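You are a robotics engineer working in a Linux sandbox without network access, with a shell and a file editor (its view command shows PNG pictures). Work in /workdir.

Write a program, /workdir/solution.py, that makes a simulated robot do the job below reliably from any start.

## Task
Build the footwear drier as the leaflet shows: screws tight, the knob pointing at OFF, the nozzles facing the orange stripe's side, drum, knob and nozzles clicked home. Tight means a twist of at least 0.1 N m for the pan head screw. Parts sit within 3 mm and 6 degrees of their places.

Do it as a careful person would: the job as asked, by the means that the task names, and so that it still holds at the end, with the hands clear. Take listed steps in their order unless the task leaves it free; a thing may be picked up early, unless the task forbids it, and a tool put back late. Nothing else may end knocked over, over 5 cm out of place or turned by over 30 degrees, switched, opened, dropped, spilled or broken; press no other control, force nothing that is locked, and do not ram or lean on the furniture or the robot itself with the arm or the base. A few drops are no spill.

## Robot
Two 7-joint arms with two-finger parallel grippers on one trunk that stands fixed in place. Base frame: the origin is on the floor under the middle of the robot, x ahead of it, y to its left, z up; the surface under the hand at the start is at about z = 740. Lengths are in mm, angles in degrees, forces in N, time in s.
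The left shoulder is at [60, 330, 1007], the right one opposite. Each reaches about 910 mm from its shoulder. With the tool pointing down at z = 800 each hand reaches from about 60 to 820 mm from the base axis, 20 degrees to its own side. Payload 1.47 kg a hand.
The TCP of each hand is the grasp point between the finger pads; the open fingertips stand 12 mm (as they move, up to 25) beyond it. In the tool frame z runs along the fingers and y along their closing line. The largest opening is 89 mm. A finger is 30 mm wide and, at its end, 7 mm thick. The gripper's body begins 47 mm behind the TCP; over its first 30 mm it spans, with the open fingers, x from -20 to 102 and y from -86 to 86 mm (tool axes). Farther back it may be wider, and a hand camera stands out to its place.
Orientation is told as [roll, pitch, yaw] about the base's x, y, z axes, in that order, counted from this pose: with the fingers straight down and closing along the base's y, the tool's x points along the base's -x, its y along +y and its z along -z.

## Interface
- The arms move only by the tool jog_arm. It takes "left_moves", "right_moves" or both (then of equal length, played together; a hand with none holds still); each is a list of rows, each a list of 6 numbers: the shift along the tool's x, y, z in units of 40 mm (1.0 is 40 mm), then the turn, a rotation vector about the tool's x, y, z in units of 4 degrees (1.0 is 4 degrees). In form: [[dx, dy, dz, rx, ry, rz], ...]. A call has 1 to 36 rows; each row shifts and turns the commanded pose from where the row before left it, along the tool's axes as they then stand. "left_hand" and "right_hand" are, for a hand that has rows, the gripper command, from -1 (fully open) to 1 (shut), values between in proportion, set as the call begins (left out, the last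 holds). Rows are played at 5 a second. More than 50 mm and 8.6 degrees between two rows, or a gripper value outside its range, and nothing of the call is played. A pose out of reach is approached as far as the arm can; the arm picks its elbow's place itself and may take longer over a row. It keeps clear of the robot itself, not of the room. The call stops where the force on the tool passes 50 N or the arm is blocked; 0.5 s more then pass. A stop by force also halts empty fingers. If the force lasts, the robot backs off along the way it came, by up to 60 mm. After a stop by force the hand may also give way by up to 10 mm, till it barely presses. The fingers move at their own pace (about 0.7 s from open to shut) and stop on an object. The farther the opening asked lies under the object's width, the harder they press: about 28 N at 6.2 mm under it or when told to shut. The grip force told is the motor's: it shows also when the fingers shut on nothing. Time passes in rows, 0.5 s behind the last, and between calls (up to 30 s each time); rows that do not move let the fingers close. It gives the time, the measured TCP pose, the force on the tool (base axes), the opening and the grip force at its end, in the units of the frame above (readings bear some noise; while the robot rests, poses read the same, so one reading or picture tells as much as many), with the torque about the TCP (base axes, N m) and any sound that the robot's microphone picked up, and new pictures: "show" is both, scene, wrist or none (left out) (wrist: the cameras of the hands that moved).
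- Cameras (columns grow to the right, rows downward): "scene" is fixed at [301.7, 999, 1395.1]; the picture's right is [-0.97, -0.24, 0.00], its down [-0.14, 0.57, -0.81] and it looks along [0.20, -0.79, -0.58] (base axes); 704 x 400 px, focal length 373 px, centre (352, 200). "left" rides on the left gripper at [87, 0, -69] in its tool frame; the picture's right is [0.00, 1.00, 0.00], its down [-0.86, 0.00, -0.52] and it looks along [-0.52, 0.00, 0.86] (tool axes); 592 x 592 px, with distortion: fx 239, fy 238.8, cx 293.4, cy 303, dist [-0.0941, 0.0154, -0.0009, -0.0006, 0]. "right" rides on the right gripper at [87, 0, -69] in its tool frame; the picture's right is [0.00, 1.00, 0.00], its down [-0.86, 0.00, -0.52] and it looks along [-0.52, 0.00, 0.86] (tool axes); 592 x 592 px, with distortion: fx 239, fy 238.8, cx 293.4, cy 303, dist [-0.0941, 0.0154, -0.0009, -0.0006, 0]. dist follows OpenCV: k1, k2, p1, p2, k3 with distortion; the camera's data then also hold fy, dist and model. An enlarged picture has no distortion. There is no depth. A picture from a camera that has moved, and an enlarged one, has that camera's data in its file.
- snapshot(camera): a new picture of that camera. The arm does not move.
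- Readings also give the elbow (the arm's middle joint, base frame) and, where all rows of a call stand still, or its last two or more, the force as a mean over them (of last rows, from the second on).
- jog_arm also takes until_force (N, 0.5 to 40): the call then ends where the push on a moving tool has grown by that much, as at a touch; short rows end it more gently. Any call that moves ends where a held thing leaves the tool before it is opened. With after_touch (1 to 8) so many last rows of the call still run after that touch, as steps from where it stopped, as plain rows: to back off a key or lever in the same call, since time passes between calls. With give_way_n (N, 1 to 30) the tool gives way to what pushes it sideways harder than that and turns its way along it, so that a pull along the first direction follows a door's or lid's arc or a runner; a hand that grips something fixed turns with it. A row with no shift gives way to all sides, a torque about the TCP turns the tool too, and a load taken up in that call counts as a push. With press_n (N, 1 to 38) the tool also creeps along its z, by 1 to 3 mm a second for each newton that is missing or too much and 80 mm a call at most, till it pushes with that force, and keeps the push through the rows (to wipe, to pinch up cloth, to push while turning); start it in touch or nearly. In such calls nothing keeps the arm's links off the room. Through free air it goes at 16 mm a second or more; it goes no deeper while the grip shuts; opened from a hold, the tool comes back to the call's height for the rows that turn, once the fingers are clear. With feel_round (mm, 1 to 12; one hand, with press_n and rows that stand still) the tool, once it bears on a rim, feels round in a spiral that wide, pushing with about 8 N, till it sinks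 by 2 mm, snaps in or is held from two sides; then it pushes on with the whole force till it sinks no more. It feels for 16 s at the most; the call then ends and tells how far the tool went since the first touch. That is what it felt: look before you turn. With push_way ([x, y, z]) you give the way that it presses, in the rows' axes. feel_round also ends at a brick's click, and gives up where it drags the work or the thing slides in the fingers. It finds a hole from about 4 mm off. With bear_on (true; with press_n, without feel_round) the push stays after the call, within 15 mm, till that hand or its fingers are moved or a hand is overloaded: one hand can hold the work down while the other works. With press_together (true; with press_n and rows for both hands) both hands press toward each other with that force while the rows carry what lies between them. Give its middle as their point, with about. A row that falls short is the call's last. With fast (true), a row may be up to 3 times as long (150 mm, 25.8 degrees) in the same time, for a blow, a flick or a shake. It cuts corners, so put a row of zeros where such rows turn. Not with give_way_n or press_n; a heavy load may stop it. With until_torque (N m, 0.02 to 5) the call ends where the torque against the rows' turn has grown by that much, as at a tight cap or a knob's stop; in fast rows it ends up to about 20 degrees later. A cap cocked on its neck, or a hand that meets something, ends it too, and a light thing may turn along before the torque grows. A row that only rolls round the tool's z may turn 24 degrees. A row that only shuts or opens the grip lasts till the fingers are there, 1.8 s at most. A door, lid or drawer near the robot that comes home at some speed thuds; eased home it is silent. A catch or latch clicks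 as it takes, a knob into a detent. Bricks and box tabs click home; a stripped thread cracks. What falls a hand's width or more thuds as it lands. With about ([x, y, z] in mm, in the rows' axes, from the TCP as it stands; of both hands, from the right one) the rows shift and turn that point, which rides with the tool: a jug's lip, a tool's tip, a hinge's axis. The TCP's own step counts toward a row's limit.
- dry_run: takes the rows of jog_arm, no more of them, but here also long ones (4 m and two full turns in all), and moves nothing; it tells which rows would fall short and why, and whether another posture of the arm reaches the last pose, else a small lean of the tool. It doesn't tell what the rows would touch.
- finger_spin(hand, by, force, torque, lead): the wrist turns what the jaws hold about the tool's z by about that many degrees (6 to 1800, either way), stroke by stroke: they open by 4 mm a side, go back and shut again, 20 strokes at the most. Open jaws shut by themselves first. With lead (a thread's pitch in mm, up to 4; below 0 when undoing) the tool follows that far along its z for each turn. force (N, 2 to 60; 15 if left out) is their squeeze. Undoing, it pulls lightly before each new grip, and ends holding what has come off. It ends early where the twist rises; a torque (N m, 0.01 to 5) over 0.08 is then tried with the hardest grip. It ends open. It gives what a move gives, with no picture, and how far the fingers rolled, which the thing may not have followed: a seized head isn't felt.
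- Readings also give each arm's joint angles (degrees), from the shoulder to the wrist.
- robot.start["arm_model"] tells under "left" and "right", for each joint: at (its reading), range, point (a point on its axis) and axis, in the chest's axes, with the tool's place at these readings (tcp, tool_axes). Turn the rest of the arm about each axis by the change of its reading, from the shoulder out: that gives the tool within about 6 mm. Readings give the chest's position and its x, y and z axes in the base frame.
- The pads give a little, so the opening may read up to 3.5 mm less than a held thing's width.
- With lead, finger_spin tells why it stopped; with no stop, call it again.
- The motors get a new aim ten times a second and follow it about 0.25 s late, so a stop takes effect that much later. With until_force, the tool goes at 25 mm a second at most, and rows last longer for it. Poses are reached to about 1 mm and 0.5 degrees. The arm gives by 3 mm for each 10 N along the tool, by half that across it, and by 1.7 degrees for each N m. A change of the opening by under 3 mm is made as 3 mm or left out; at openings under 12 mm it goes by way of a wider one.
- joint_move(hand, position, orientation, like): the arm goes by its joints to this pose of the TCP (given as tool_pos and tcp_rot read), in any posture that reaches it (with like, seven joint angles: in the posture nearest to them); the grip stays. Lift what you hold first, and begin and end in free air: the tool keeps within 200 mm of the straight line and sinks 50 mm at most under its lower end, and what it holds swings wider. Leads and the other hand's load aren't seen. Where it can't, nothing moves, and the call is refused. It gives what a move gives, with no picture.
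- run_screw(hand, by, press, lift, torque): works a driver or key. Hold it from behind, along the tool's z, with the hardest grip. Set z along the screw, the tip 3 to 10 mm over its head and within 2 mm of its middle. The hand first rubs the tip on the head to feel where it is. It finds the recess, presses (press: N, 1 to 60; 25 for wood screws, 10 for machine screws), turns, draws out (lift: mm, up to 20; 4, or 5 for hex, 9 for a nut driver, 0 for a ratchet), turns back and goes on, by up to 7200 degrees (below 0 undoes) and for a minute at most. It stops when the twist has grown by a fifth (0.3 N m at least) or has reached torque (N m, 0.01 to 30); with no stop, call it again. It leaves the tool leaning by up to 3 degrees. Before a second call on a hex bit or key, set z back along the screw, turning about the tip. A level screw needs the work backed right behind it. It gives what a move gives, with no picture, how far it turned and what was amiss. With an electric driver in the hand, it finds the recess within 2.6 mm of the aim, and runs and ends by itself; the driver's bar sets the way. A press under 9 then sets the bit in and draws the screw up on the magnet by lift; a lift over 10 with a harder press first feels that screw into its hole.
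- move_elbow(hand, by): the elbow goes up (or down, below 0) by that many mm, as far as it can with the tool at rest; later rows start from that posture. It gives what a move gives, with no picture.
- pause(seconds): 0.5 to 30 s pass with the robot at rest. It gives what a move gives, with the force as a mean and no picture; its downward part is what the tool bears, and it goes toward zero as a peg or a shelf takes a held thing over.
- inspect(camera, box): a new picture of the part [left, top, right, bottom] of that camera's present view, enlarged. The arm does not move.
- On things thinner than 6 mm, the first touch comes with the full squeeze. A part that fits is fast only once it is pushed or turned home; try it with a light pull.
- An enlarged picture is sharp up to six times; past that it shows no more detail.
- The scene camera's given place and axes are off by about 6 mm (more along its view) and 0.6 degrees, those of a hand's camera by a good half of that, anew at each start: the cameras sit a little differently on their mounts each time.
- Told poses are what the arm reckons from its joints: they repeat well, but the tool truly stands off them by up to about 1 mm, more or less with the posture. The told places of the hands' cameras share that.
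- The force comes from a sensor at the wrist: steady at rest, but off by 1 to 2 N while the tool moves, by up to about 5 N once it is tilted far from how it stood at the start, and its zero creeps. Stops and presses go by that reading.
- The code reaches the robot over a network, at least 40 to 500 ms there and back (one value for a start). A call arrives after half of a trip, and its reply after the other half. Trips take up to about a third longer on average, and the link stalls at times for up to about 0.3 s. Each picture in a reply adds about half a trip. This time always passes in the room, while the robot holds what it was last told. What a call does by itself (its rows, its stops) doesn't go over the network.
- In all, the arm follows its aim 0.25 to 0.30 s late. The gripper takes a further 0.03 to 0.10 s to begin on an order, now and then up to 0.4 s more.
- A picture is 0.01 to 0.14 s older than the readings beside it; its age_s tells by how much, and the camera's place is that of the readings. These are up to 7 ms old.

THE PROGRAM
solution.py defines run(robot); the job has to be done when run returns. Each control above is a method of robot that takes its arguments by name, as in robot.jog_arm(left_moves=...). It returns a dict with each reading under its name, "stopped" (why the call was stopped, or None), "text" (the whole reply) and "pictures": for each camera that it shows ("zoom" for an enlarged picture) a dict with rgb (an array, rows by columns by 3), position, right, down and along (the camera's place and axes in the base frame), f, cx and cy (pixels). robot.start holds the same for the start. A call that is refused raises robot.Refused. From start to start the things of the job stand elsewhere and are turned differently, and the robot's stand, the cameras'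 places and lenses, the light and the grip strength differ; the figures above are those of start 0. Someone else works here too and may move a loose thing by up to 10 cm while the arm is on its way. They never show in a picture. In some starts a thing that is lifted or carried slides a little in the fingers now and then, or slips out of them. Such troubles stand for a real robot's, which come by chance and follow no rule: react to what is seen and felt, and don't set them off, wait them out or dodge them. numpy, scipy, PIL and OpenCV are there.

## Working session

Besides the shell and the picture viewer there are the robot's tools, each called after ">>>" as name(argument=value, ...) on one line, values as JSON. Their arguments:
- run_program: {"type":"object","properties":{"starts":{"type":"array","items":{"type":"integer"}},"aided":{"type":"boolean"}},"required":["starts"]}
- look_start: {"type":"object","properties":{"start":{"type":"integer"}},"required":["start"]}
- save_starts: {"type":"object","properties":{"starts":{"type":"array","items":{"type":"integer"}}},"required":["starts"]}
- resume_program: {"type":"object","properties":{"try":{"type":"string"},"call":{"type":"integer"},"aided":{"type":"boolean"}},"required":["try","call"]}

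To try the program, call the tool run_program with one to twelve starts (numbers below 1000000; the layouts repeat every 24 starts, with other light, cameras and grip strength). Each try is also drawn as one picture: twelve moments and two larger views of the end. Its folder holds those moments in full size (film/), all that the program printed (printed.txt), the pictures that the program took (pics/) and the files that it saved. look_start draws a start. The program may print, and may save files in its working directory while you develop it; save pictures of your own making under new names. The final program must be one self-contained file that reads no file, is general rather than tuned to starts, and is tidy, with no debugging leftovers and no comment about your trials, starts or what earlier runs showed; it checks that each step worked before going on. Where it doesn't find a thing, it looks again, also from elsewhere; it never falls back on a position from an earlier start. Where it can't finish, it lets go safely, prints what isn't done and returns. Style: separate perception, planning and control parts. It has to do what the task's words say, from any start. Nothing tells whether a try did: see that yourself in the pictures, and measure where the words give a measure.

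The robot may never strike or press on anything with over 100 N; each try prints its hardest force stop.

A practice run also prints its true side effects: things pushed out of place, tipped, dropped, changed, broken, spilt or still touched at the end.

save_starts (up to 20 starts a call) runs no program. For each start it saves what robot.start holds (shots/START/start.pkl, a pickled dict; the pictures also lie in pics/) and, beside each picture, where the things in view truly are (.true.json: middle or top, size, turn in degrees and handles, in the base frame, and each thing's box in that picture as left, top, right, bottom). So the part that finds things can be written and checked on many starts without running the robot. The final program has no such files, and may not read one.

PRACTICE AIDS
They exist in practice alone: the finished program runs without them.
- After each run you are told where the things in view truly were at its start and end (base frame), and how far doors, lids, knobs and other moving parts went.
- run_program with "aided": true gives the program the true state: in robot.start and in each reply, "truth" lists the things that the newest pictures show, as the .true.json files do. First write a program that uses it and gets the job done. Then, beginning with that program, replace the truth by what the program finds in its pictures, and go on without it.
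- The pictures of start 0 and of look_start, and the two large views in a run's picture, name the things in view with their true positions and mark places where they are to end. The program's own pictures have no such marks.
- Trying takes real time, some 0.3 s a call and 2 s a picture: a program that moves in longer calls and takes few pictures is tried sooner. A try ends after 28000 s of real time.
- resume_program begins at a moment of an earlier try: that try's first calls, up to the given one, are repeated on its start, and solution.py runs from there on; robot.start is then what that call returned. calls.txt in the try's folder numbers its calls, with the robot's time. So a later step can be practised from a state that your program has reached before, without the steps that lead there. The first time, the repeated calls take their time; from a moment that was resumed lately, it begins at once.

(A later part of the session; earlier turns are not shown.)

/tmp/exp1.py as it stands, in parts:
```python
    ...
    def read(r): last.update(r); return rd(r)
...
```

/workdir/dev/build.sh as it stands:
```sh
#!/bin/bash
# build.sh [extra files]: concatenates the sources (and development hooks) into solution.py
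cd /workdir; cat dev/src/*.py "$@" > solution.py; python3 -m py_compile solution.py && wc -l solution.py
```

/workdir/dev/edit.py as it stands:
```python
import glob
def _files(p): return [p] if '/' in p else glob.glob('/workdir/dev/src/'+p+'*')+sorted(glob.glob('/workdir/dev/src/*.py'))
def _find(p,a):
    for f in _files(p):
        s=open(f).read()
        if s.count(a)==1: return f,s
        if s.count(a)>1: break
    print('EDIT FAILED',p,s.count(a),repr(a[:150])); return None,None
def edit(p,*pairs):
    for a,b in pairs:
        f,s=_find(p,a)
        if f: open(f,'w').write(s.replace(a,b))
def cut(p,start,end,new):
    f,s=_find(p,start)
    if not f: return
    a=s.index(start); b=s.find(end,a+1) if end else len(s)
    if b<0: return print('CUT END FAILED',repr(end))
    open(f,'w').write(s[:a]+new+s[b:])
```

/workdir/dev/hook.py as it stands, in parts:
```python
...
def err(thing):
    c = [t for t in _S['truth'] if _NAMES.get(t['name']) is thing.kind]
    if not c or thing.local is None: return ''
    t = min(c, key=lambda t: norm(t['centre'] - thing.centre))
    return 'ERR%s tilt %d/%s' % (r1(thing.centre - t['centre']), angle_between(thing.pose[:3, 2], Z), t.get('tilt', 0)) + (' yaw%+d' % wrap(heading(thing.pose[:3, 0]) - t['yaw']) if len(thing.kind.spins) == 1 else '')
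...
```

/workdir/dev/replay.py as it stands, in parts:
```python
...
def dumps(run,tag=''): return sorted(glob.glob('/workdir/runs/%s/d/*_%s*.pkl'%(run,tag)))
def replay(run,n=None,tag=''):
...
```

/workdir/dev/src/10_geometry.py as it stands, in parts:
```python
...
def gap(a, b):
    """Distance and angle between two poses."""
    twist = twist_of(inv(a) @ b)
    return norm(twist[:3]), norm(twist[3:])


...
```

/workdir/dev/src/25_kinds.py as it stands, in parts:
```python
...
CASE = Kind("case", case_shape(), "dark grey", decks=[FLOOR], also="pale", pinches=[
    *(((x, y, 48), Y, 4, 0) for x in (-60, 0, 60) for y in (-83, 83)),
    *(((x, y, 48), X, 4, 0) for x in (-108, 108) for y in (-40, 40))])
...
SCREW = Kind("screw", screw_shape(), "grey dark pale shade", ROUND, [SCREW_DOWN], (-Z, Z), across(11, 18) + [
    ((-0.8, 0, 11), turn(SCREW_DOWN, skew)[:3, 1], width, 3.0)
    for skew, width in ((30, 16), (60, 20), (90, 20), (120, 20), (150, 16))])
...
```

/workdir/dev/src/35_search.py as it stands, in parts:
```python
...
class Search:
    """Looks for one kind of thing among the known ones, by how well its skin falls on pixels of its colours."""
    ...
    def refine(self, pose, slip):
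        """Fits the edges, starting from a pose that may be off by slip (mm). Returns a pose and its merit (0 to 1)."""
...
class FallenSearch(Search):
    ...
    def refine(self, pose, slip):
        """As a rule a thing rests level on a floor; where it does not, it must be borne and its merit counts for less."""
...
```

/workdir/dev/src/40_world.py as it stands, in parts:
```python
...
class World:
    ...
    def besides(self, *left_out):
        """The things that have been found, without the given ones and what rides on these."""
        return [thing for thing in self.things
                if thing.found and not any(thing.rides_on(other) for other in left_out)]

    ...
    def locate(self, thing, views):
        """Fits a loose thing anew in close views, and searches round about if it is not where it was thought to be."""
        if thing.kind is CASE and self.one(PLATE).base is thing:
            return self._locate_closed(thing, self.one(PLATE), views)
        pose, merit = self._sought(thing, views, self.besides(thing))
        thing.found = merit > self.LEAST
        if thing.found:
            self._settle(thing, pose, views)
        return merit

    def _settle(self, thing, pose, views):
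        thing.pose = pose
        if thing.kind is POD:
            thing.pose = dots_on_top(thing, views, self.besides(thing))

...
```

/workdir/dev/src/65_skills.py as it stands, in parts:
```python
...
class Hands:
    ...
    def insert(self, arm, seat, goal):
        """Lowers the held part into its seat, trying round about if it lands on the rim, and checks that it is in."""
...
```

```bash
cd /workdir; cat /tmp/loc.py; python3 /tmp/loc.py 031_start4:364 031_start4:370; cat dev/src/35_search.py | sed -n 1,200p
```

```text
exec(open('/workdir/dev/replay.py').read())
ims=[]
for a in sys.argv[1:]:
    run,n=a.split(':'); run=run if '_' in run else '031_start'+run
    W,t,views,truth,arms=replay(run,int(n),'locate'); t0=time.process_time()
    m=W.locate(t,views); e=err(t,truth)
    print(a,t.kind.name,len(views),'merit %.2f'%m,'at',r1(t.heart,0),'tilt %.0f'%angle_between(t.pose[:3,2],Z),'err',None if e is None else r1(e),'%.0fs'%(time.process_time()-t0),flush=True)
    v=[v for v in views if v.labels is not None][-1]
    im=overlay(v,[t],scale=2,others=W.besides(t)); c=np.clip((v.project(t.heart[None])[0]*2).astype(int),170,2*592-170)
    im=im[c[1]-170:c[1]+170,c[0]-170:c[0]+170].copy(); cv2.putText(im,'%s %.2f'%(a,m),(4,16),0,.55,(255,255,0),1); ims.append(im)
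save(ims,4)
031_start4:364 timer 2 merit 0.47 at [432.0, 440.0, 759.0] tilt 0 err [-1.8, -2.2, 0.6, 0.0, 0.0] 2s
031_start4:370 timer 2 merit 0.67 at [432.0, 440.0, 759.0] tilt 0 err [-1.7, -2.4, 0.6, 0.0, 0.0] 0s


# Each colour's hues, as the logarithms of red to green and of blue to green, counted from the table's own.
HUES = {"table": [(0, 0), (-0.06, 0.05)], "grey": [(0.09, -0.06), (0.15, -0.15)],
        "blue": [(-0.2, 0.2), (-0.35, 0.33)], "purple": [(0.22, 0.22), (0.38, 0.42)],
        "red": [(0.5, -0.12), (0.9, -0.15)], "green": [(-0.08, -0.26), (-0.3, -0.42)],
        "yellow": [(0.19, -0.6), (0.27, -1.0), (0.33, -1.6)], "wood": [(0.33, -0.42), (0.42, -0.55)],
        "orange": [(0.58, -0.72), (0.66, -0.95), (0.9, -1.4)]}
COLOURS = [*HUES, "dark", "pale", "shade", "beyond"]


def is_one_of(labels, colours):
    wanted = sum(1 << COLOURS.index(colour) for colour in set(colours))
    return (np.uint16(wanted) >> labels) & 1 > 0


def hues_of(view):
    """For each pixel its hue and the logarithm of its brightness."""
    logs = np.log(cv2.GaussianBlur(view.rgb.astype(np.float32), (0, 0), 0.7) + 8)
    return logs[..., ::2] - logs[..., 1:2], logs.mean(2)


def table_hue(views):
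    """The commonest hue on the middle of the table."""
    points = box(np.arange(450, 780, 8), np.arange(-300, 700, 8), (TABLE,))
    hues = np.vstack([view.sample(hues_of(view)[0], points[view.sees(points)]) for view in views])
    centre = np.median(hues, axis=0)
    return np.median(hues[norm(hues - centre, axis=1) < 0.06], axis=0)


def label_colours(view, table):
    """Gives each pixel a colour. Greys are graded by their brightness against the table's."""
    hues, light = hues_of(view)
    owners = np.array([index for index, group in enumerate(HUES.values()) for _ in group], np.uint8)
    known = np.vstack(list(HUES.values())) + table
    labels = owners[(hues @ (2 * known.T) - (known ** 2).sum(1)).argmax(2)]
    bare = is_one_of(labels, ["table"])
    light = light - (np.percentile(light[bare], 60) if bare.mean() > 0.05 else np.log(150))
    level = np.clip(100 * light + 170, 0, 255).astype(np.uint8)
    speck = bare & (cv2.absdiff(level, cv2.medianBlur(level, 2 * int(view.focal[0] / 32) + 1)) > 11)
    labels[speck] = COLOURS.index("grey")
    grey, bare = is_one_of(labels, ["grey"]), bare & ~speck
    labels[grey & (light > 0.1)] = COLOURS.index("pale")
    labels[bare & (light < -0.35)] = COLOURS.index("shade")
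    labels[(grey & (light < -0.4)) | (bare & (light < -0.9))] = COLOURS.index("dark")
    view.labels = labels


def covered(view, *clouds):
    """The pixels within the outlines of clouds of points."""
    mask = np.zeros(view.rgb.shape[:2], np.uint8)
    for points in clouds:
        points = points[view.depth(points) > 0.3 * norm(points - view.eye, axis=1)]
        if len(points) > 2:
            cv2.fillConvexPoly(mask, cv2.convexHull(np.rint(view.project(points)).astype(np.int32)), 1)
    return mask


def silhouette(body, view):
    return covered(view, *(carry(body.pose, solid.frame_points) for solid in body.shape.solids))


def grown(mask, pixels):
    return cv2.dilate(mask, np.ones((2 * pixels + 1,) * 2, np.uint8)) > 0


def explained(view, things):
    """The pixels that the hands, the known things and their shadows, or the room beyond the table account for."""
    mask = is_one_of(view.labels, ["beyond"])
    for screen in view.screens:
        mask |= grown(silhouette(screen, view), 2)
    for thing in things:
        shown = silhouette(thing, view)
        left, top, width, height = cv2.boundingRect(shown)
        part = np.s_[max(top - 9, 0):top + height + 9, max(left - 9, 0):left + width + 9]
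        shown, labels = shown[part], view.labels[part]
        mask[part] |= grown(shown, 2) & is_one_of(labels, thing.kind.colours + thing.kind.also)
        mask[part] |= grown(shown, 2) & grown(1 - shown, 2) & is_one_of(labels, ("grey", "pale", "wood"))
        mask[part] |= grown(shown, 5) & grown(1 - shown, 2) & is_one_of(labels, ["dark"])
        mask[part] |= grown(shown, 8) & is_one_of(labels, ["shade"])
    return mask


class Search:
    """Looks for one kind of thing among the known ones, by how well its skin falls on pixels of its colours."""

    def __init__(self, kind, views, known, riders=()):
        self.kind, self.views, self.known, self.riders = kind, views, known, riders       # riders: in the thing's frame
        self.labelled = [view for view in views if view.labels is not None]
        self.free = [self._free(view) for view in self.labelled]
        self.skin = self._worth(kind.colours)
        self.marks = kind.marks and self._worth(kind.marks[1].split())

    def _free(self, view):
        """How far each pixel is free to show the thing. What has the drier's colours may still lie on the drier."""
        drier = [thing for thing in self.known if thing.kind in (CASE, PLATE)]
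        others = [thing for thing in self.known if thing not in drier]
        return np.where(explained(view, drier), np.float32(0.35), np.float32(1)) * ~explained(view, others)

    def _worth(self, colours):
        """For each view, what each pixel says for the thing (real part), and that it was seen (imaginary part)."""
        maps = [np.where(is_one_of(view.labels, colours), 1.0, np.where(is_one_of(view.labels, ["table"]), -1, -0.3))
                for view in self.labelled]
        return [(cv2.GaussianBlur(worth * mask, (0, 0), 0.8) + 1j * (0.5 + 0.5 * mask)).astype(np.complex64)
                for worth, mask in zip(maps, self.free)]

    def _mean(self, maps, points):
        total, points = np.zeros(len(points), complex), points.astype(np.float32)
        middles = points[:, :8].mean(1)
        for view, worth in zip(self.labelled, maps):
            near = np.flatnonzero(view.frames(middles, -60))
            total[near] += view.sample(worth, points[near]).mean(1)
        return total.real / (total.imag + 0.2)

    def score(self, poses, detail):
        """From -1 (bare table) to 1 for each pose, judged by so many points. Its colours must end round about."""
        if len(poses) > 3000:
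            return np.concatenate([self.score(half, detail) for half in np.array_split(poses, 2)])
        skin = self.kind.shape.skin[:detail]
        score = self._mean(self.skin, carry_all(poses, skin))
        if self.marks:
            score = 0.6 * score + 0.4 * self._mean(self.marks, carry_all(poses, self.kind.marks[0]))
        if self.kind is EASEL:
            return score
        spokes = skin[::3] - self.kind.heart
        around = self._mean(self.skin, carry_all(poses, self.kind.heart + 1.4 * spokes + 8 * unit(spokes)))
        return score - np.clip(around - 0.2, 0, 0.3 if self.kind in PIPES else 1)

    def _likely(self, hearts, most):
        """The places that show its colours best, within a ring that does not. A screw must be a speck on its own."""
        worth = self._mean(self.skin, hearts[:, None])
        hearts, worth = hearts[worth > 0.1], worth[worth > 0.1]
        ring = np.transpose([self._mean(self.skin, hearts[:, None] + spoke)
                             for spoke in lathe((1.5 * self.kind.shape.radius, 0), sides=16)])
        contrast = worth - np.maximum(ring.max(1) if self.kind is SCREW else ring.mean(1), -0.3)
        best = np.argsort(-contrast)[:most]
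        return hearts[best[(contrast[best] > 0.15) | (self.kind is not SCREW)]]

    def _resting(self, spots):
        """Poses at rest on the table, or on a deck of a known thing, at the spots that show its colours."""
        floors = [spots]
        for thing in self.known:
            for deck in thing.kind.decks:
                raised = spots + (thing.pose[2, 3] + deck - TABLE) * Z
                floors.append(raised[thing.depth_of(raised - 3 * Z) > -3])
                floors[0] = floors[0][thing.depth_of(floors[0] + 3 * Z) < 2.5]
        floors, rests = np.vstack(floors), self.kind.rests
        heights = np.round(carry_all(rests, self.kind.heart[None])[:, 0, 2])
        return np.vstack([shifted(rests[heights == height], self._likely(floors + height * Z, 30000 // len(rests)) - height * Z)
                          for height in np.unique(heights)])

    def _climb(self, poses, step):
        """Shifts and turns each pose on its floor, uphill in ever smaller steps."""
        ways = np.eye(6)[[0, 1, 5]]
        for size in (0.7, 0.7, 0.5, 0.5, 0.35, 0.35, 0.25, 0.15):
            twists = np.vstack([np.zeros(6), ways, -ways]) * size * (step, step, 0, 0, 0, 10)
            trials = np.array([varied(pose, carry(pose, self.kind.heart), twists) for pose in poses])
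            scores = self.score(trials.reshape(-1, 4, 4), 200).reshape(len(poses), -1)
            poses = trials[np.arange(len(poses)), scores.argmax(1)]
        return poses, scores.max(1)

    def _distinct(self, poses, scores, most):
        """The best poses that differ from each other in place or in turn."""
        kept = []
        for _ in range(most):
            if len(poses):
                kept.append(poses[scores.argmax()])
                hearts = carry_all(np.r_[kept[-1:], poses], self.kind.heart[None])[:, 0]
                alike = np.einsum("sij,nij->ns", (kept[-1] @ self.kind.spins)[:, :3, :3], poses[:, :3, :3]).max(1)
                apart = norm((hearts[1:] - hearts[0]) / (0.4 * self.kind.shape.radius, 0.4 * self.kind.shape.radius, 6), axis=1)
                other = (apart > 1) | (alike < 2.85)
                poses, scores = poses[other], (scores - 0.04 * (apart < 3))[other]
        return np.array(kept)

    def _fits_in(self, pose):
        """Whether the thing would neither stick in something there nor, if it is a screw, hang in the air."""
        skin = carry(pose, self.kind.shape.skin[:300])
        depths = np.max([TABLE - skin[:, 2]] + [thing.depth_of(skin) for thing in self.known], axis=0)
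        return (skin[:, 2].min() > TABLE - 4 and np.mean(depths[skin[:, 2] > skin[:, 2].mean()] > 2) < 0.1
                and (self.kind is not SCREW or depths.max() > -4))

    def refine(self, pose, slip):
        """Fits the edges, starting from a pose that may be off by slip (mm). Returns a pose and its merit (0 to 1)."""
        spin = np.degrees(slip / self.kind.shape.radius)
        level = self.kind.is_at_rest(pose, 0.5)
        leeway = (slip, slip, 0.3, 0.01, 0.01, spin) if level else (slip, slip, slip, spin, spin, spin)
        riders = [Body(rider.shape, pose @ rider.pose) for rider in self.riders]
        pose, support = fit(Body(self.kind.shape, pose), self.views, leeway, self.known, riders=riders)
        return pose, support if riders else self._merit(pose, support)

    def _merit(self, pose, support):
        """Weighs colours and edges. Where a part is hidden, or looks like what is behind it, edges of its own must tell."""
        colour, skin = self.score(pose[None], 200)[0], carry(pose, self.kind.shape.skin[:60])
        if self.kind.decks or self.kind is EASEL:
            return 0.35 * colour + 0.65 * support
        seen = np.array([view.sees(skin, self.known) for view in self.labelled])
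        alike = np.array([is_one_of(view.sample(view.labels, skin), self.kind.colours) & (view.sample(free, skin) < 1)
                          for view, free in zip(self.labelled, self.free)])
        blending, support = (alike | ~seen).all(0).mean(), support * min(1, seen.any(0).mean() / 0.7)
        if blending > 0.2:
```

View /tmp/v.png

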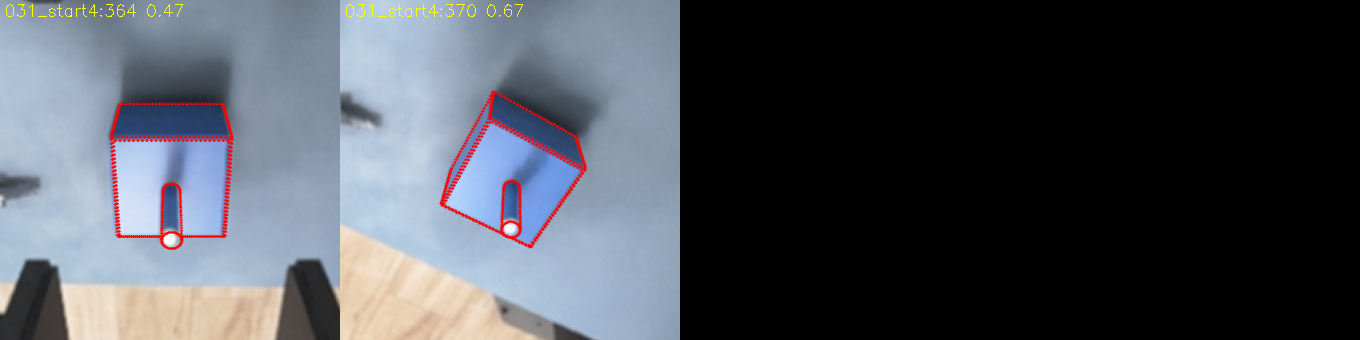

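```bash
cd /workdir; python3 - <<'E'
import sys; sys.path.insert(0,'/workdir/dev')
from edit import *
edit('40',("""        thing.found = merit > self.LEAST
        if thing.found:
            self._settle(thing, pose, views)
        return merit
""","""        confirmed = thing.found and max(gap(pose, thing.pose)) < 3
        thing.found = merit > (self.FAINT if confirmed else self.LEAST)
        if thing.found:
            self._settle(thing, pose, views)
        return merit
"""))
E
cat > /tmp/reg3.py <<'E'
# merit at the old place of things that had been moved / how often 'confirmed' with low merit
exec(open('/workdir/dev/replay.py').read())
for run in sys.argv[1:]:
    for f in dumps(run,'locate'):
        W,t,views,truth,arms=replay(f)
        if not t.found or t.kind in (CASE,): continue
        p,m=Search(t.kind,views,W.besides(t)).refine(t.pose,2.0)
        if m<0.5 and m>0.25:
            t.pose=p; e=err(t,truth); print(run,f.split('/')[-1][:4],t.kind.name,'%.2f'%m,None if e is None else np.round(e).tolist())
E
python3 /tmp/reg3.py 031_start{1,2,3,4,5,6,7,8,9,11}; dev/build.sh dev/hook.py
```

```text
031_start1 0063 short pipe 0.43 [-1.0, -18.0, -30.0, 0.0, 44.0]
031_start1 0402 screw 0.39 [-1.0, -10.0, -0.0, 0.0, 0.0]
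031_start1 0647 long pipe 0.30 [3.0, 8.0, 0.0, 0.0, 0.0]
031_start1 0832 nozzle 0.27 None
031_start1 0986 nozzle 0.27 None
031_start1 1032 nozzle 0.49 None
031_start1 1041 nozzle 0.42 None
031_start1 1048 nozzle 0.48 None
031_start1 1053 nozzle 0.27 None
031_start1 1058 nozzle 0.37 None
031_start1 1093 nozzle 0.44 None
031_start1 1098 nozzle 0.33 None
031_start1 1103 nozzle 0.39 None
031_start1 1108 nozzle 0.42 None
031_start1 1113 nozzle 0.45 None
031_start1 1118 nozzle 0.43 None
031_start1 1123 nozzle 0.47 None
031_start1 1128 nozzle 0.42 None
031_start1 1133 nozzle 0.46 None
031_start1 1177 nozzle 0.48 None
031_start1 1182 nozzle 0.49 None
031_start1 1190 nozzle 0.41 None
031_start1 1197 nozzle 0.47 None
031_start1 1204 nozzle 0.44 None
031_start1 1304 nozzle 0.34 None
031_start4 0352 timer 0.43 [-2.0, -2.0, 2.0, 0.0, 0.0]
031_start4 0364 timer 0.45 [-2.0, -2.0, 0.0, 0.0, 0.0]
031_start4 0376 timer 0.46 [-2.0, -2.0, 0.0, 0.0, 0.0]
031_start4 0388 timer 0.45 [-2.0, -2.0, 0.0, 0.0, 0.0]
031_start6 2078 motor 0.31 [440.0, 271.0, 86.0, 0.0, 81.0]
031_start7 0971 nozzle 0.45 [-7.0, -2.0, -1.0, 23.0, -2.0]
031_start8 0591 screw 0.29 [-29.0, -359.0, -48.0, 0.0, 0.0]
031_start8 0660 screw 0.48 [18.0, 47.0, 6.0, 0.0, -79.0]
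031_start8 0666 screw 0.48 [21.0, 46.0, 5.0, 0.0, -79.0]
031_start8 0677 screw 0.45 [17.0, 48.0, 5.0, 0.0, -79.0]
031_start11 0562 screw 0.45 [-2.0, 1.0, 6.0, 0.0, 101.0]
031_start11 0778 screwdriver 0.34 None
031_start11 0877 screwdriver 0.45 None
031_start11 2213 nozzle 0.40 None
031_start11 2219 nozzle 0.34 None
2861 solution.py
```

```bash
cd /workdir; python3 - <<'E'
import sys; sys.path.insert(0,'/workdir/dev')
from edit import *
edit('40',("confirmed = thing.found and max(gap","confirmed = thing.found and thing.kind is not SCREW and max(gap"))
E
dev/build.sh dev/hook.py
```

```text
2861 solution.py
```

>>> run_program(starts=[0,10,12,13,14,15,16,17,18,19], aided=true)

```text
start 0: the program ran to its end; ended at 4203 s after 1789 calls; force stops 0; side effects: none; picture: runs/032_start0/film.png
truly, at the start (base frame, mm): drier case middle [693.0, 137.0, 769.0], turned 93.0 degrees; blower motor middle [554.0, 74.0, 755.0], turned -84.0 degrees; clockwork timer middle [407.0, 290.0, 771.0], turned 99.0 degrees; air filter middle [451.0, 46.0, 760.0], turned -29.0 degrees; heater block middle [532.0, 156.0, 760.0], turned 17.0 degrees; heater block middle [416.0, -130.0, 760.0], turned -77.0 degrees; socket plate middle [650.0, 458.0, 755.0], turned 179.0 degrees; scent pod middle [502.0, 382.0, 752.0], turned -112.0 degrees; long pipe middle [722.0, -224.0, 830.0], turned -88.0 degrees; long pipe middle [720.0, -160.0, 830.0], turned -88.0 degrees; short pipe middle [700.0, -347.0, 790.0], turned 9.0 degrees; short pipe middle [480.0, 195.0, 790.0], turned 31.0 degrees; blower drum middle [403.0, 202.0, 748.0], turned -160.0 degrees; pan head screw middle [512.0, 646.0, 744.0], turned 103.0 degrees; pan head screw middle [464.0, 589.0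, 744.0], turned -103.0 degrees; timer knob middle [565.0, 260.0, 748.0], turned 122.0 degrees
truly, at the end (base frame, mm): drier case middle [605.0, 228.0, 769.0], turned 93.0 degrees; clockwork timer middle [652.0, 231.0, 779.0], turned 93.0 degrees; socket plate middle [606.0, 227.0, 807.0], turned 93.0 degrees; scent pod middle [502.0, 382.0, 752.0], turned -112.0 degrees; long pipe middle [722.0, -224.0, 830.0], turned -88.0 degrees; long pipe middle [720.0, -160.0, 830.0], turned -88.0 degrees; short pipe middle [700.0, -347.0, 790.0], turned 9.0 degrees; short pipe middle [480.0, 195.0, 790.0], turned 31.0 degrees; pan head screw middle [592.0, 319.0, 802.0], turned -165.0 degrees; pan head screw middle [610.0, 132.0, 792.0], turned -140.0 degrees; timer knob middle [637.0, 653.0, 748.0], turned 180.0 degrees; air nozzle middle [529.0, -44.0, 755.0], turned 73.0 degrees; air nozzle middle [634.0, -59.0, 764.0], turned -37.0 degrees; air nozzle middle [617.0, -169.0, 755.0], turned -16.0 degrees; air nozzle middle [616.0, -285.0, 755.0], turned -163.0 degrees; cross screwdriver middle [498.0, 533.0, 854.0], turned -97.0 degrees

start 10: the program ran to its end; ended at 2436 s after 1186 calls; force stops 0; side effects: none; picture: runs/032_start10/film.png
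truly, at the start (base frame, mm): drier case middle [696.0, 194.0, 769.0], turned -87.0 degrees; blower motor middle [456.0, 149.0, 755.0], turned 104.0 degrees; clockwork timer middle [508.0, -247.0, 771.0], turned -11.0 degrees; air filter middle [497.0, 7.0, 760.0], turned 5.0 degrees; heater block middle [452.0, -119.0, 760.0], turned -58.0 degrees; heater block middle [547.0, 60.0, 760.0], turned 5.0 degrees; socket plate middle [697.0, 441.0, 755.0], turned -3.0 degrees; scent pod middle [479.0, 215.0, 752.0], turned 3.0 degrees; long pipe middle [752.0, -188.0, 830.0], turned -87.0 degrees; long pipe middle [750.0, -124.0, 830.0], turned -87.0 degrees; short pipe middle [578.0, -227.0, 790.0], turned -9.0 degrees; short pipe middle [832.0, -37.0, 790.0], turned 78.0 degrees; blower drum middle [550.0, 300.0, 748.0], turned 157.0 degrees; pan head screw middle [491.0, 614.0, 744.0], turned -157.0 degrees; pan head screw middle [453.0, 546.0, 744.0], turned -130.0 degrees; timer knob middle [555.0, 215.0, 748.0], turned -62.0 degrees
truly, at the end (base frame, mm): drier case middle [605.0, 209.0, 769.0], turned -102.0 degrees; socket plate middle [605.0, 209.0, 807.0], turned -102.0 degrees; scent pod middle [648.0, 200.0, 810.0], turned -15.0 degrees; long pipe middle [639.0, 130.0, 878.0], turned -59.0 degrees; long pipe middle [668.0, 268.0, 878.0], turned -94.0 degrees; short pipe middle [542.0, 151.0, 848.0], turned -13.0 degrees; short pipe middle [570.0, 288.0, 848.0], turned 107.0 degrees; pan head screw middle [585.0, 115.0, 792.0], turned 96.0 degrees; pan head screw middle [624.0, 303.0, 792.0], turned 4.0 degrees; timer knob middle [557.0, 218.0, 808.0], turned -102.0 degrees; air nozzle middle [532.0, 152.0, 908.0], turned -102.0 degrees; air nozzle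 middle [560.0, 289.0, 908.0], turned -101.0 degrees; air nozzle middle [630.0, 132.0, 968.0], turned -101.0 degrees; air nozzle middle [658.0, 270.0, 968.0], turned -101.0 degrees; cross screwdriver middle [528.0, 464.0, 854.0], turned -96.0 degrees; tool stand middle [495.0, 438.0, 782.0], turned -98.0 degrees
The footwear drier is built.

start 12: the program ran to its end; ended at 1324 s after 706 calls; force stops 0; side effects: none; picture: runs/032_start12/film.png
truly, at the start (base frame, mm): drier case middle [646.0, 405.0, 769.0], turned -178.0 degrees; blower motor middle [446.0, 208.0, 755.0], turned 110.0 degrees; clockwork timer middle [445.0, -97.0, 771.0], turned -170.0 degrees; air filter middle [450.0, 123.0, 760.0], turned -12.0 degrees; heater block middle [541.0, 62.0, 760.0], turned 69.0 degrees; heater block middle [617.0, 213.0, 760.0], turned 54.0 degrees; socket plate middle [652.0, 693.0, 755.0], turned 4.0 degrees; scent pod middle [518.0, 176.0, 752.0], turned 103.0 degrees; long pipe middle [733.0, -55.0, 830.0], turned -87.0 degrees; long pipe middle [731.0, 9.0, 830.0], turned -87.0 degrees; short pipe middle [875.0, -57.0, 790.0], turned 86.0 degrees; short pipe middle [490.0, -172.0, 790.0], turned 74.0 degrees; blower drum middle [423.0, 360.0, 748.0], turned 91.0 degrees; pan head screw middle [544.0, 827.0, 744.0], turned 65.0 degrees; pan head screw middle [428.0, 528.0, 744.0], turned -151.0 degrees; timer knob middle [411.0, 451.0, 748.0], turned 160.0 degrees
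truly, at the end (base frame, mm): drier case middle [570.0, 407.0, 769.0], turned -178.0 degrees; clockwork timer middle [567.0, 455.0, 780.0], turned -88.0 degrees; socket plate middle [566.0, 407.0, 811.0], turned -178.0 degrees; scent pod middle [518.0, 176.0, 752.0], turned 103.0 degrees; long pipe middle [733.0, -55.0, 830.0], turned -87.0 degrees; long pipe middle [731.0, 9.0, 830.0], turned -87.0 degrees; short pipe middle [875.0, -57.0, 790.0], turned 86.0 degrees; short pipe middle [490.0, -172.0, 790.0], turned 74.0 degrees; pan head screw middle [630.0, 624.0, 744.0], turned -111.0 degrees; timer knob middle [411.0, 451.0, 748.0], turned 160.0 degrees; air nozzle middle [527.0, 253.0, 755.0], turned -60.0 degrees; air nozzle middle [595.0, 122.0, 764.0], turned -66.0 degrees; air nozzle middle [591.0, -3.0, 764.0], turned -85.0 degrees; air nozzle middle [630.0, -98.0, 755.0], turned -77.0 degrees; cross screwdriver middle [497.0, 668.0, 854.0], turned -96.0 degrees; tool stand middle [469.0, 639.0, 782.0], turned -91.0 degrees
Stopped, as the left hand has no way to its goal. Not done: put the screws in their holes; tighten the screws; put the screwdriver back; put the scent pod in; click the knob on, pointing at OFF; put the pipes in; click the nozzles on, facing the stripe; check the drier.

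start 13: the program ran to its end; ended at 3007 s after 1349 calls; force stops 0; side effects: none; picture: runs/032_start13/film.png
truly, at the start (base frame, mm): drier case middle [630.0, 250.0, 769.0], turned -90.0 degrees; blower motor middle [492.0, 178.0, 755.0], turned -62.0 degrees; clockwork timer middle [462.0, -58.0, 771.0], turned -99.0 degrees; air filter middle [507.0, 17.0, 760.0], turned -3.0 degrees; heater block middle [407.0, 23.0, 760.0], turned -53.0 degrees; heater block middle [619.0, 13.0, 760.0], turned -86.0 degrees; socket plate middle [675.0, 552.0, 755.0], turned 85.0 degrees; scent pod middle [491.0, 267.0, 752.0], turned -114.0 degrees; long pipe middle [764.0, -108.0, 830.0], turned -96.0 degrees; long pipe middle [771.0, -44.0, 830.0], turned -96.0 degrees; short pipe middle [693.0, -66.0, 790.0], turned 82.0 degrees; short pipe middle [685.0, -147.0, 790.0], turned 130.0 degrees; blower drum middle [425.0, 295.0, 748.0], turned 82.0 degrees; pan head screw middle [471.0, 660.0, 744.0], turned 65.0 degrees; timer knob middle [543.0, 411.0, 748.0], turned -122.0 degrees; air nozzle middle [544.0, 81.0, 764.0], turned -103.0 degrees
truly, at the end (base frame, mm): drier case middle [570.0, 249.0, 769.0], turned -90.0 degrees; socket plate middle [571.0, 249.0, 807.0], turned -90.0 degrees; scent pod middle [615.0, 249.0, 810.0], turned -130.0 degrees; long pipe middle [622.0, 179.0, 878.0], turned -22.0 degrees; long pipe middle [620.0, 319.0, 878.0], turned -120.0 degrees; short pipe middle [520.0, 318.0, 848.0], turned 164.0 degrees; short pipe middle [521.0, 178.0, 848.0], turned 161.0 degrees; pan head screw middle [569.0, 345.0, 792.0], turned -36.0 degrees; timer knob middle [522.0, 249.0, 808.0], turned -88.0 degrees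; air nozzle middle [512.0, 178.0, 908.0], turned -89.0 degrees; air nozzle middle [612.0, 179.0, 968.0], turned -89.0 degrees; air nozzle middle [511.0, 318.0, 908.0], turned -89.0 degrees; air nozzle middle [610.0, 319.0, 968.0], turned -90.0 degrees; cross screwdriver middle [514.0, 601.0, 854.0], turned -75.0 degrees; tool stand middle [485.0, 573.0, 782.0], turned -90.0 degrees
The footwear drier is built.

start 14: the program ran to its end; ended at 1254 s after 631 calls; force stops 0; side effects: none; picture: runs/032_start14/film.png
truly, at the start (base frame, mm): drier case middle [709.0, 211.0, 769.0], turned -104.0 degrees; blower motor middle [559.0, 111.0, 755.0], turned -95.0 degrees; clockwork timer middle [452.0, 138.0, 771.0], turned 172.0 degrees; air filter middle [499.0, 45.0, 760.0], turned -5.0 degrees; heater block middle [638.0, -125.0, 760.0], turned 6.0 degrees; heater block middle [559.0, -249.0, 760.0], turned -127.0 degrees; socket plate middle [734.0, 554.0, 755.0], turned 46.0 degrees; scent pod middle [436.0, 530.0, 752.0], turned -121.0 degrees; long pipe middle [760.0, -176.0, 830.0], turned -90.0 degrees; long pipe middle [760.0, -112.0, 830.0], turned -90.0 degrees; short pipe middle [760.0, -257.0, 790.0], turned 61.0 degrees; short pipe middle [890.0, -29.0, 790.0], turned -130.0 degrees; blower drum middle [522.0, 244.0, 748.0], turned -58.0 degrees; pan head screw middle [540.0, 664.0, 744.0], turned 125.0 degrees; pan head screw middle [578.0, 390.0, 744.0], turned -148.0 degrees; timer knob middle [489.0, 377.0, 748.0], turned -163.0 degrees
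truly, at the end (base frame, mm): drier case middle [597.0, 273.0, 769.0], turned -105.0 degrees; clockwork timer middle [452.0, 138.0, 771.0], turned 172.0 degrees; air filter middle [484.0, 840.0, 744.0], turned 150.0 degrees; heater block middle [612.0, 329.0, 768.0], turned 75.0 degrees; heater block middle [582.0, 217.0, 768.0], turned -105.0 degrees; socket plate middle [734.0, 554.0, 755.0], turned 46.0 degrees; scent pod middle [436.0, 530.0, 752.0], turned -121.0 degrees; long pipe middle [760.0, -176.0, 830.0], turned -90.0 degrees; long pipe middle [760.0, -112.0, 830.0], turned -90.0 degrees; short pipe middle [760.0, -257.0, 790.0], turned 61.0 degrees; short pipe middle [890.0, -29.0, 790.0], turned -130.0 degrees; blower drum middle [608.0, 270.0, 779.0], turned -44.0 degrees; pan head screw middle [540.0, 664.0, 744.0], turned 125.0 degrees; pan head screw middle [498.0, -149.0, 744.0], turned 79.0 degrees; timer knob middle [489.0, 377.0, 748.0], turned -163.0 degrees; air nozzle middle [676.0, 20.0, 755.0], turned -36.0 degrees
Stopped, as no way is found to bring the filter to its seat. Not done: put the filter and the timer in; put the plate on; put the screws in their holes; tighten the screws; put the screwdriver back; put the scent pod in; click the knob on, pointing at OFF; put the pipes in; click the nozzles on, facing the stripe; check the drier.

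start 15: the program ran to its end; ended at 4203 s after 2123 calls; force stops 1, the hardest at 51 N; side effects: none; picture: runs/032_start15/film.png
truly, at the start (base frame, mm): drier case middle [687.0, 204.0, 769.0], turned 79.0 degrees; blower motor middle [510.0, -63.0, 755.0], turned -121.0 degrees; clockwork timer middle [584.0, 37.0, 771.0], turned 173.0 degrees; air filter middle [502.0, 100.0, 760.0], turned -7.0 degrees; heater block middle [541.0, 280.0, 760.0], turned -75.0 degrees; heater block middle [604.0, -146.0, 760.0], turned -164.0 degrees; socket plate middle [719.0, 552.0, 755.0], turned -2.0 degrees; scent pod middle [749.0, 371.0, 752.0], turned -132.0 degrees; long pipe middle [760.0, -176.0, 830.0], turned -90.0 degrees; long pipe middle [760.0, -112.0, 830.0], turned -90.0 degrees; short pipe middle [853.0, 5.0, 753.0], turned 87.0 degrees; short pipe middle [457.0, 3.0, 790.0], turned -135.0 degrees; blower drum middle [489.0, 205.0, 748.0], turned -60.0 degrees; pan head screw middle [455.0, 556.0, 762.0], turned -83.0 degrees; pan head screw middle [594.0, 382.0, 744.0], turned -14.0 degrees; timer knob middle [543.0, 399.0, 748.0], turned -158.0 degrees
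truly, at the end (base frame, mm): drier case middle [567.0, 232.0, 769.0], turned 79.0 degrees; socket plate middle [566.0, 233.0, 807.0], turned 79.0 degrees; scent pod middle [522.0, 242.0, 810.0], turned -179.0 degrees; long pipe middle [531.0, 311.0, 878.0], turned -19.0 degrees; long pipe middle [625.0, -38.0, 753.0], turned -101.0 degrees; short pipe middle [629.0, 292.0, 848.0], turned 18.0 degrees; short pipe middle [602.0, 154.0, 848.0], turned -99.0 degrees; pan head screw middle [548.0, 138.0, 792.0], turned -67.0 degrees; pan head screw middle [585.0, 327.0, 792.0], turned 82.0 degrees; timer knob middle [613.0, 223.0, 808.0], turned 79.0 degrees; air nozzle middle [638.0, 290.0, 908.0], turned 79.0 degrees; air nozzle middle [612.0, 152.0, 908.0], turned 79.0 degrees; air nozzle middle [176.0, 81.0, 61.0], turned -141.0 degrees; cross screwdriver middle [505.0, 579.0, 854.0], turned -68.0 degrees; tool stand middle [482.0, 547.0, 782.0], turned -83.0 degrees

start 16: the program ran to its end; ended at 4204 s after 1928 calls; force stops 0; side effects: none; picture: runs/032_start16/film.png
truly, at the start (base frame, mm): drier case middle [720.0, 199.0, 769.0], turned -72.0 degrees; blower motor middle [568.0, 424.0, 755.0], turned -54.0 degrees; clockwork timer middle [557.0, 126.0, 771.0], turned -37.0 degrees; air filter middle [469.0, 124.0, 760.0], turned 18.0 degrees; heater block middle [497.0, -41.0, 760.0], turned -174.0 degrees; heater block middle [651.0, -161.0, 760.0], turned -110.0 degrees; socket plate middle [703.0, 480.0, 755.0], turned -87.0 degrees; scent pod middle [468.0, 307.0, 752.0], turned -93.0 degrees; long pipe middle [742.0, -174.0, 830.0], turned -94.0 degrees; long pipe middle [747.0, -110.0, 830.0], turned -94.0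 degrees; short pipe middle [902.0, 39.0, 790.0], turned -132.0 degrees; short pipe middle [776.0, -266.0, 790.0], turned -78.0 degrees; blower drum middle [530.0, 331.0, 748.0], turned -90.0 degrees; pan head screw middle [461.0, 676.0, 744.0], turned 159.0 degrees; pan head screw middle [423.0, 494.0, 744.0], turned 162.0 degrees; timer knob middle [453.0, 412.0, 748.0], turned -76.0 degrees
truly, at the end (base frame, mm): drier case middle [585.0, 258.0, 769.0], turned -102.0 degrees; clockwork timer middle [538.0, 268.0, 779.0], turned -12.0 degrees; socket plate middle [585.0, 258.0, 807.0], turned -102.0 degrees; scent pod middle [468.0, 307.0, 752.0], turned -93.0 degrees; long pipe middle [742.0, -174.0, 830.0], turned -94.0 degrees; long pipe middle [747.0, -110.0, 830.0], turned -94.0 degrees; short pipe middle [902.0, 39.0, 790.0], turned -132.0 degrees; short pipe middle [776.0, -266.0, 790.0], turned -78.0 degrees; pan head screw middle [582.0, 159.0, 802.0], turned 134.0 degrees; pan head screw middle [606.0, 352.0, 798.0], turned -82.0 degrees; timer knob middle [453.0, 412.0, 748.0], turned -76.0 degrees; air nozzle middle [665.0, 16.0, 764.0], turned -90.0 degrees; air nozzle middle [589.0, -273.0, 756.0], turned 69.0 degrees; air nozzle middle [665.0, -44.0, 755.0], turned -22.0 degrees; air nozzle middle [543.0, 738.0, 756.0], turned 115.0 degrees; cross screwdriver middle [538.0, 571.0, 854.0], turned -79.0 degrees

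start 17: the program ran to its end; ended at 1327 s after 697 calls; force stops 0; side effects: none; picture: runs/032_start17/film.png
truly, at the start (base frame, mm): drier case middle [630.0, 109.0, 769.0], turned -85.0 degrees; blower motor middle [368.0, 202.0, 755.0], turned 83.0 degrees; clockwork timer middle [513.0, 266.0, 771.0], turned 81.0 degrees; air filter middle [406.0, -87.0, 760.0], turned -20.0 degrees; heater block middle [428.0, 11.0, 760.0], turned 24.0 degrees; heater block middle [428.0, -135.0, 760.0], turned 92.0 degrees; socket plate middle [652.0, 403.0, 755.0], turned -86.0 degrees; scent pod middle [477.0, 171.0, 752.0], turned -4.0 degrees; long pipe middle [664.0, -292.0, 830.0], turned -94.0 degrees; long pipe middle [668.0, -228.0, 830.0], turned -94.0 degrees; short pipe middle [591.0, -314.0, 790.0], turned -21.0 degrees; short pipe middle [497.0, 107.0, 790.0], turned -42.0 degrees; blower drum middle [382.0, 97.0, 748.0], turned -11.0 degrees; pan head screw middle [494.0, 543.0, 744.0], turned 165.0 degrees; pan head screw middle [341.0, 511.0, 756.0], turned 74.0 degrees; timer knob middle [385.0, 370.0, 748.0], turned -148.0 degrees
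truly, at the end (base frame, mm): drier case middle [556.0, 110.0, 769.0], turned -84.0 degrees; socket plate middle [555.0, 110.0, 807.0], turned -85.0 degrees; scent pod middle [429.0, 658.0, 752.0], turned 61.0 degrees; long pipe middle [664.0, -292.0, 830.0], turned -94.0 degrees; long pipe middle [668.0, -228.0, 830.0], turned -94.0 degrees; short pipe middle [591.0, -314.0, 790.0], turned -21.0 degrees; short pipe middle [600.0, 640.0, 790.0], turned 22.0 degrees; pan head screw middle [542.0, 209.0, 801.0], turned -146.0 degrees; pan head screw middle [348.0, 512.0, 756.0], turned 41.0 degrees; timer knob middle [385.0, 370.0, 748.0], turned -148.0 degrees; air nozzle middle [526.0, -56.0, 764.0], turned -100.0 degrees; air nozzle middle [525.0, -203.0, 755.0], turned 48.0 degrees; air nozzle middle [415.0, -225.0, 755.0], turned 85.0 degrees; air nozzle middle [410.0, -341.0, 755.0], turned -109.0 degrees; cross screwdriver middle [413.0, 495.0, 854.0], turned -94.0 degrees; tool stand middle [386.0, 465.0, 782.0], turned -89.0 degrees
Stopped, as no way is found to bring the screw to its seat. Not done: put the screws in their holes; tighten the screws; put the screwdriver back; put the scent pod in; click the knob on, pointing at OFF; put the pipes in; click the nozzles on, facing the stripe; check the drier.

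start 18: the program ran to its end; ended at 1216 s after 612 calls; force stops 0; side effects: none; picture: runs/032_start18/film.png
truly, at the start (base frame, mm): drier case middle [626.0, 160.0, 769.0], turned -91.0 degrees; blower motor middle [629.0, 319.0, 755.0], turned 142.0 degrees; clockwork timer middle [534.0, 321.0, 771.0], turned 88.0 degrees; air filter middle [444.0, 40.0, 760.0], turned -26.0 degrees; heater block middle [456.0, -57.0, 760.0], turned -46.0 degrees; heater block middle [633.0, -81.0, 760.0], turned 153.0 degrees; socket plate middle [636.0, 535.0, 755.0], turned 88.0 degrees; scent pod middle [759.0, 252.0, 752.0], turned -52.0 degrees; long pipe middle [821.0, -196.0, 830.0], turned -95.0 degrees; long pipe middle [827.0, -132.0, 830.0], turned -95.0 degrees; short pipe middle [513.0, -288.0, 790.0], turned -27.0 degrees; short pipe middle [750.0, 39.0, 790.0], turned 144.0 degrees; blower drum middle [429.0, 251.0, 748.0], turned -27.0 degrees; pan head screw middle [421.0, 541.0, 756.0], turned -180.0 degrees; timer knob middle [412.0, 376.0, 748.0], turned -29.0 degrees; air nozzle middle [658.0, -3.0, 755.0], turned 168.0 degrees
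truly, at the end (base frame, mm): drier case middle [549.0, 172.0, 769.0], turned -106.0 degrees; socket plate middle [549.0, 172.0, 807.0], turned -106.0 degrees; scent pod middle [759.0, 252.0, 752.0], turned -52.0 degrees; long pipe middle [821.0, -196.0, 830.0], turned -95.0 degrees; long pipe middle [827.0, -132.0, 830.0], turned -95.0 degrees; short pipe middle [513.0, -288.0, 790.0], turned -27.0 degrees; short pipe middle [750.0, 39.0, 790.0], turned 144.0 degrees; pan head screw middle [421.0, 540.0, 756.0], turned -128.0 degrees; timer knob middle [412.0, 376.0, 748.0], turned -29.0 degrees; air nozzle middle [658.0, -3.0, 755.0], turned 168.0 degrees; air nozzle middle [549.0, -106.0, 755.0], turned 142.0 degrees; air nozzle middle [552.0, -214.0, 755.0], turned 26.0 degrees; air nozzle middle [695.0, -268.0, 755.0], turned 124.0 degrees; cross screwdriver middle [465.0, 531.0, 854.0], turned -73.0 degrees; tool stand middle [447.0, 495.0, 782.0], turned -76.0 degrees
Stopped, as no way is found to bring the screw to its seat. Not done: put the screws in their holes; tighten the screws; put the screwdriver back; put the scent pod in; click the knob on, pointing at OFF; put the pipes in; click the nozzles on, facing the stripe; check the drier.

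start 19: the program ran to its end; ended at 2134 s after 1210 calls; force stops 0; side effects: none; picture: runs/032_start19/film.png
truly, at the start (base frame, mm): drier case middle [603.0, 172.0, 769.0], turned 85.0 degrees; blower motor middle [340.0, 272.0, 755.0], turned 102.0 degrees; clockwork timer middle [409.0, -48.0, 771.0], turned 22.0 degrees; air filter middle [446.0, 75.0, 760.0], turned -32.0 degrees; heater block middle [445.0, -136.0, 760.0], turned -119.0 degrees; heater block middle [364.0, -183.0, 760.0], turned 144.0 degrees; socket plate middle [609.0, 451.0, 755.0], turned -88.0 degrees; scent pod middle [380.0, 339.0, 752.0], turned 66.0 degrees; long pipe middle [681.0, -235.0, 830.0], turned -89.0 degrees; long pipe middle [680.0, -171.0, 830.0], turned -89.0 degrees; short pipe middle [847.0, -82.0, 790.0], turned 98.0 degrees; short pipe middle [528.0, -219.0, 790.0], turned -12.0 degrees; blower drum middle [424.0, 147.0, 748.0], turned 178.0 degrees; pan head screw middle [456.0, 510.0, 756.0], turned -11.0 degrees; pan head screw middle [410.0, 249.0, 744.0], turned 50.0 degrees; timer knob middle [467.0, 264.0, 748.0], turned 48.0 degrees
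truly, at the end (base frame, mm): drier case middle [580.0, 202.0, 769.0], turned 84.0 degrees; clockwork timer middle [628.0, 198.0, 779.0], turned 84.0 degrees; air filter middle [520.0, 209.0, 769.0], turned -96.0 degrees; heater block middle [574.0, 145.0, 768.0], turned -96.0 degrees; heater block middle [589.0, 260.0, 774.0], turned -96.0 degrees; socket plate middle [681.0, 633.0, 755.0], turned 120.0 degrees; scent pod middle [380.0, 339.0, 752.0], turned 66.0 degrees; short pipe middle [847.0, -82.0, 790.0], turned 98.0 degrees; short pipe middle [528.0, -219.0, 790.0], turned -12.0 degrees; blower drum middle [568.0, 204.0, 779.0], turned -167.0 degrees; pan head screw middle [456.0, 510.0, 756.0], turned -11.0 degrees; pan head screw middle [410.0, 249.0, 744.0], turned 50.0 degrees; timer knob middle [467.0, 264.0, 748.0], turned 48.0 degrees; air nozzle middle [501.0, 36.0, 756.0], turned 94.0 degrees; air nozzle middle [537.0, -67.0, 755.0], turned 168.0 degrees; air nozzle middle [583.0, -143.0, 764.0], turned -116.0 degrees
Stopped, as the plate does not go into its seat. Not done: put the plate on; put the screws in their holes; tighten the screws; put the screwdriver back; put the scent pod in; click the knob on, pointing at OFF; put the pipes in; click the nozzles on, facing the stripe; check the drier.
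```

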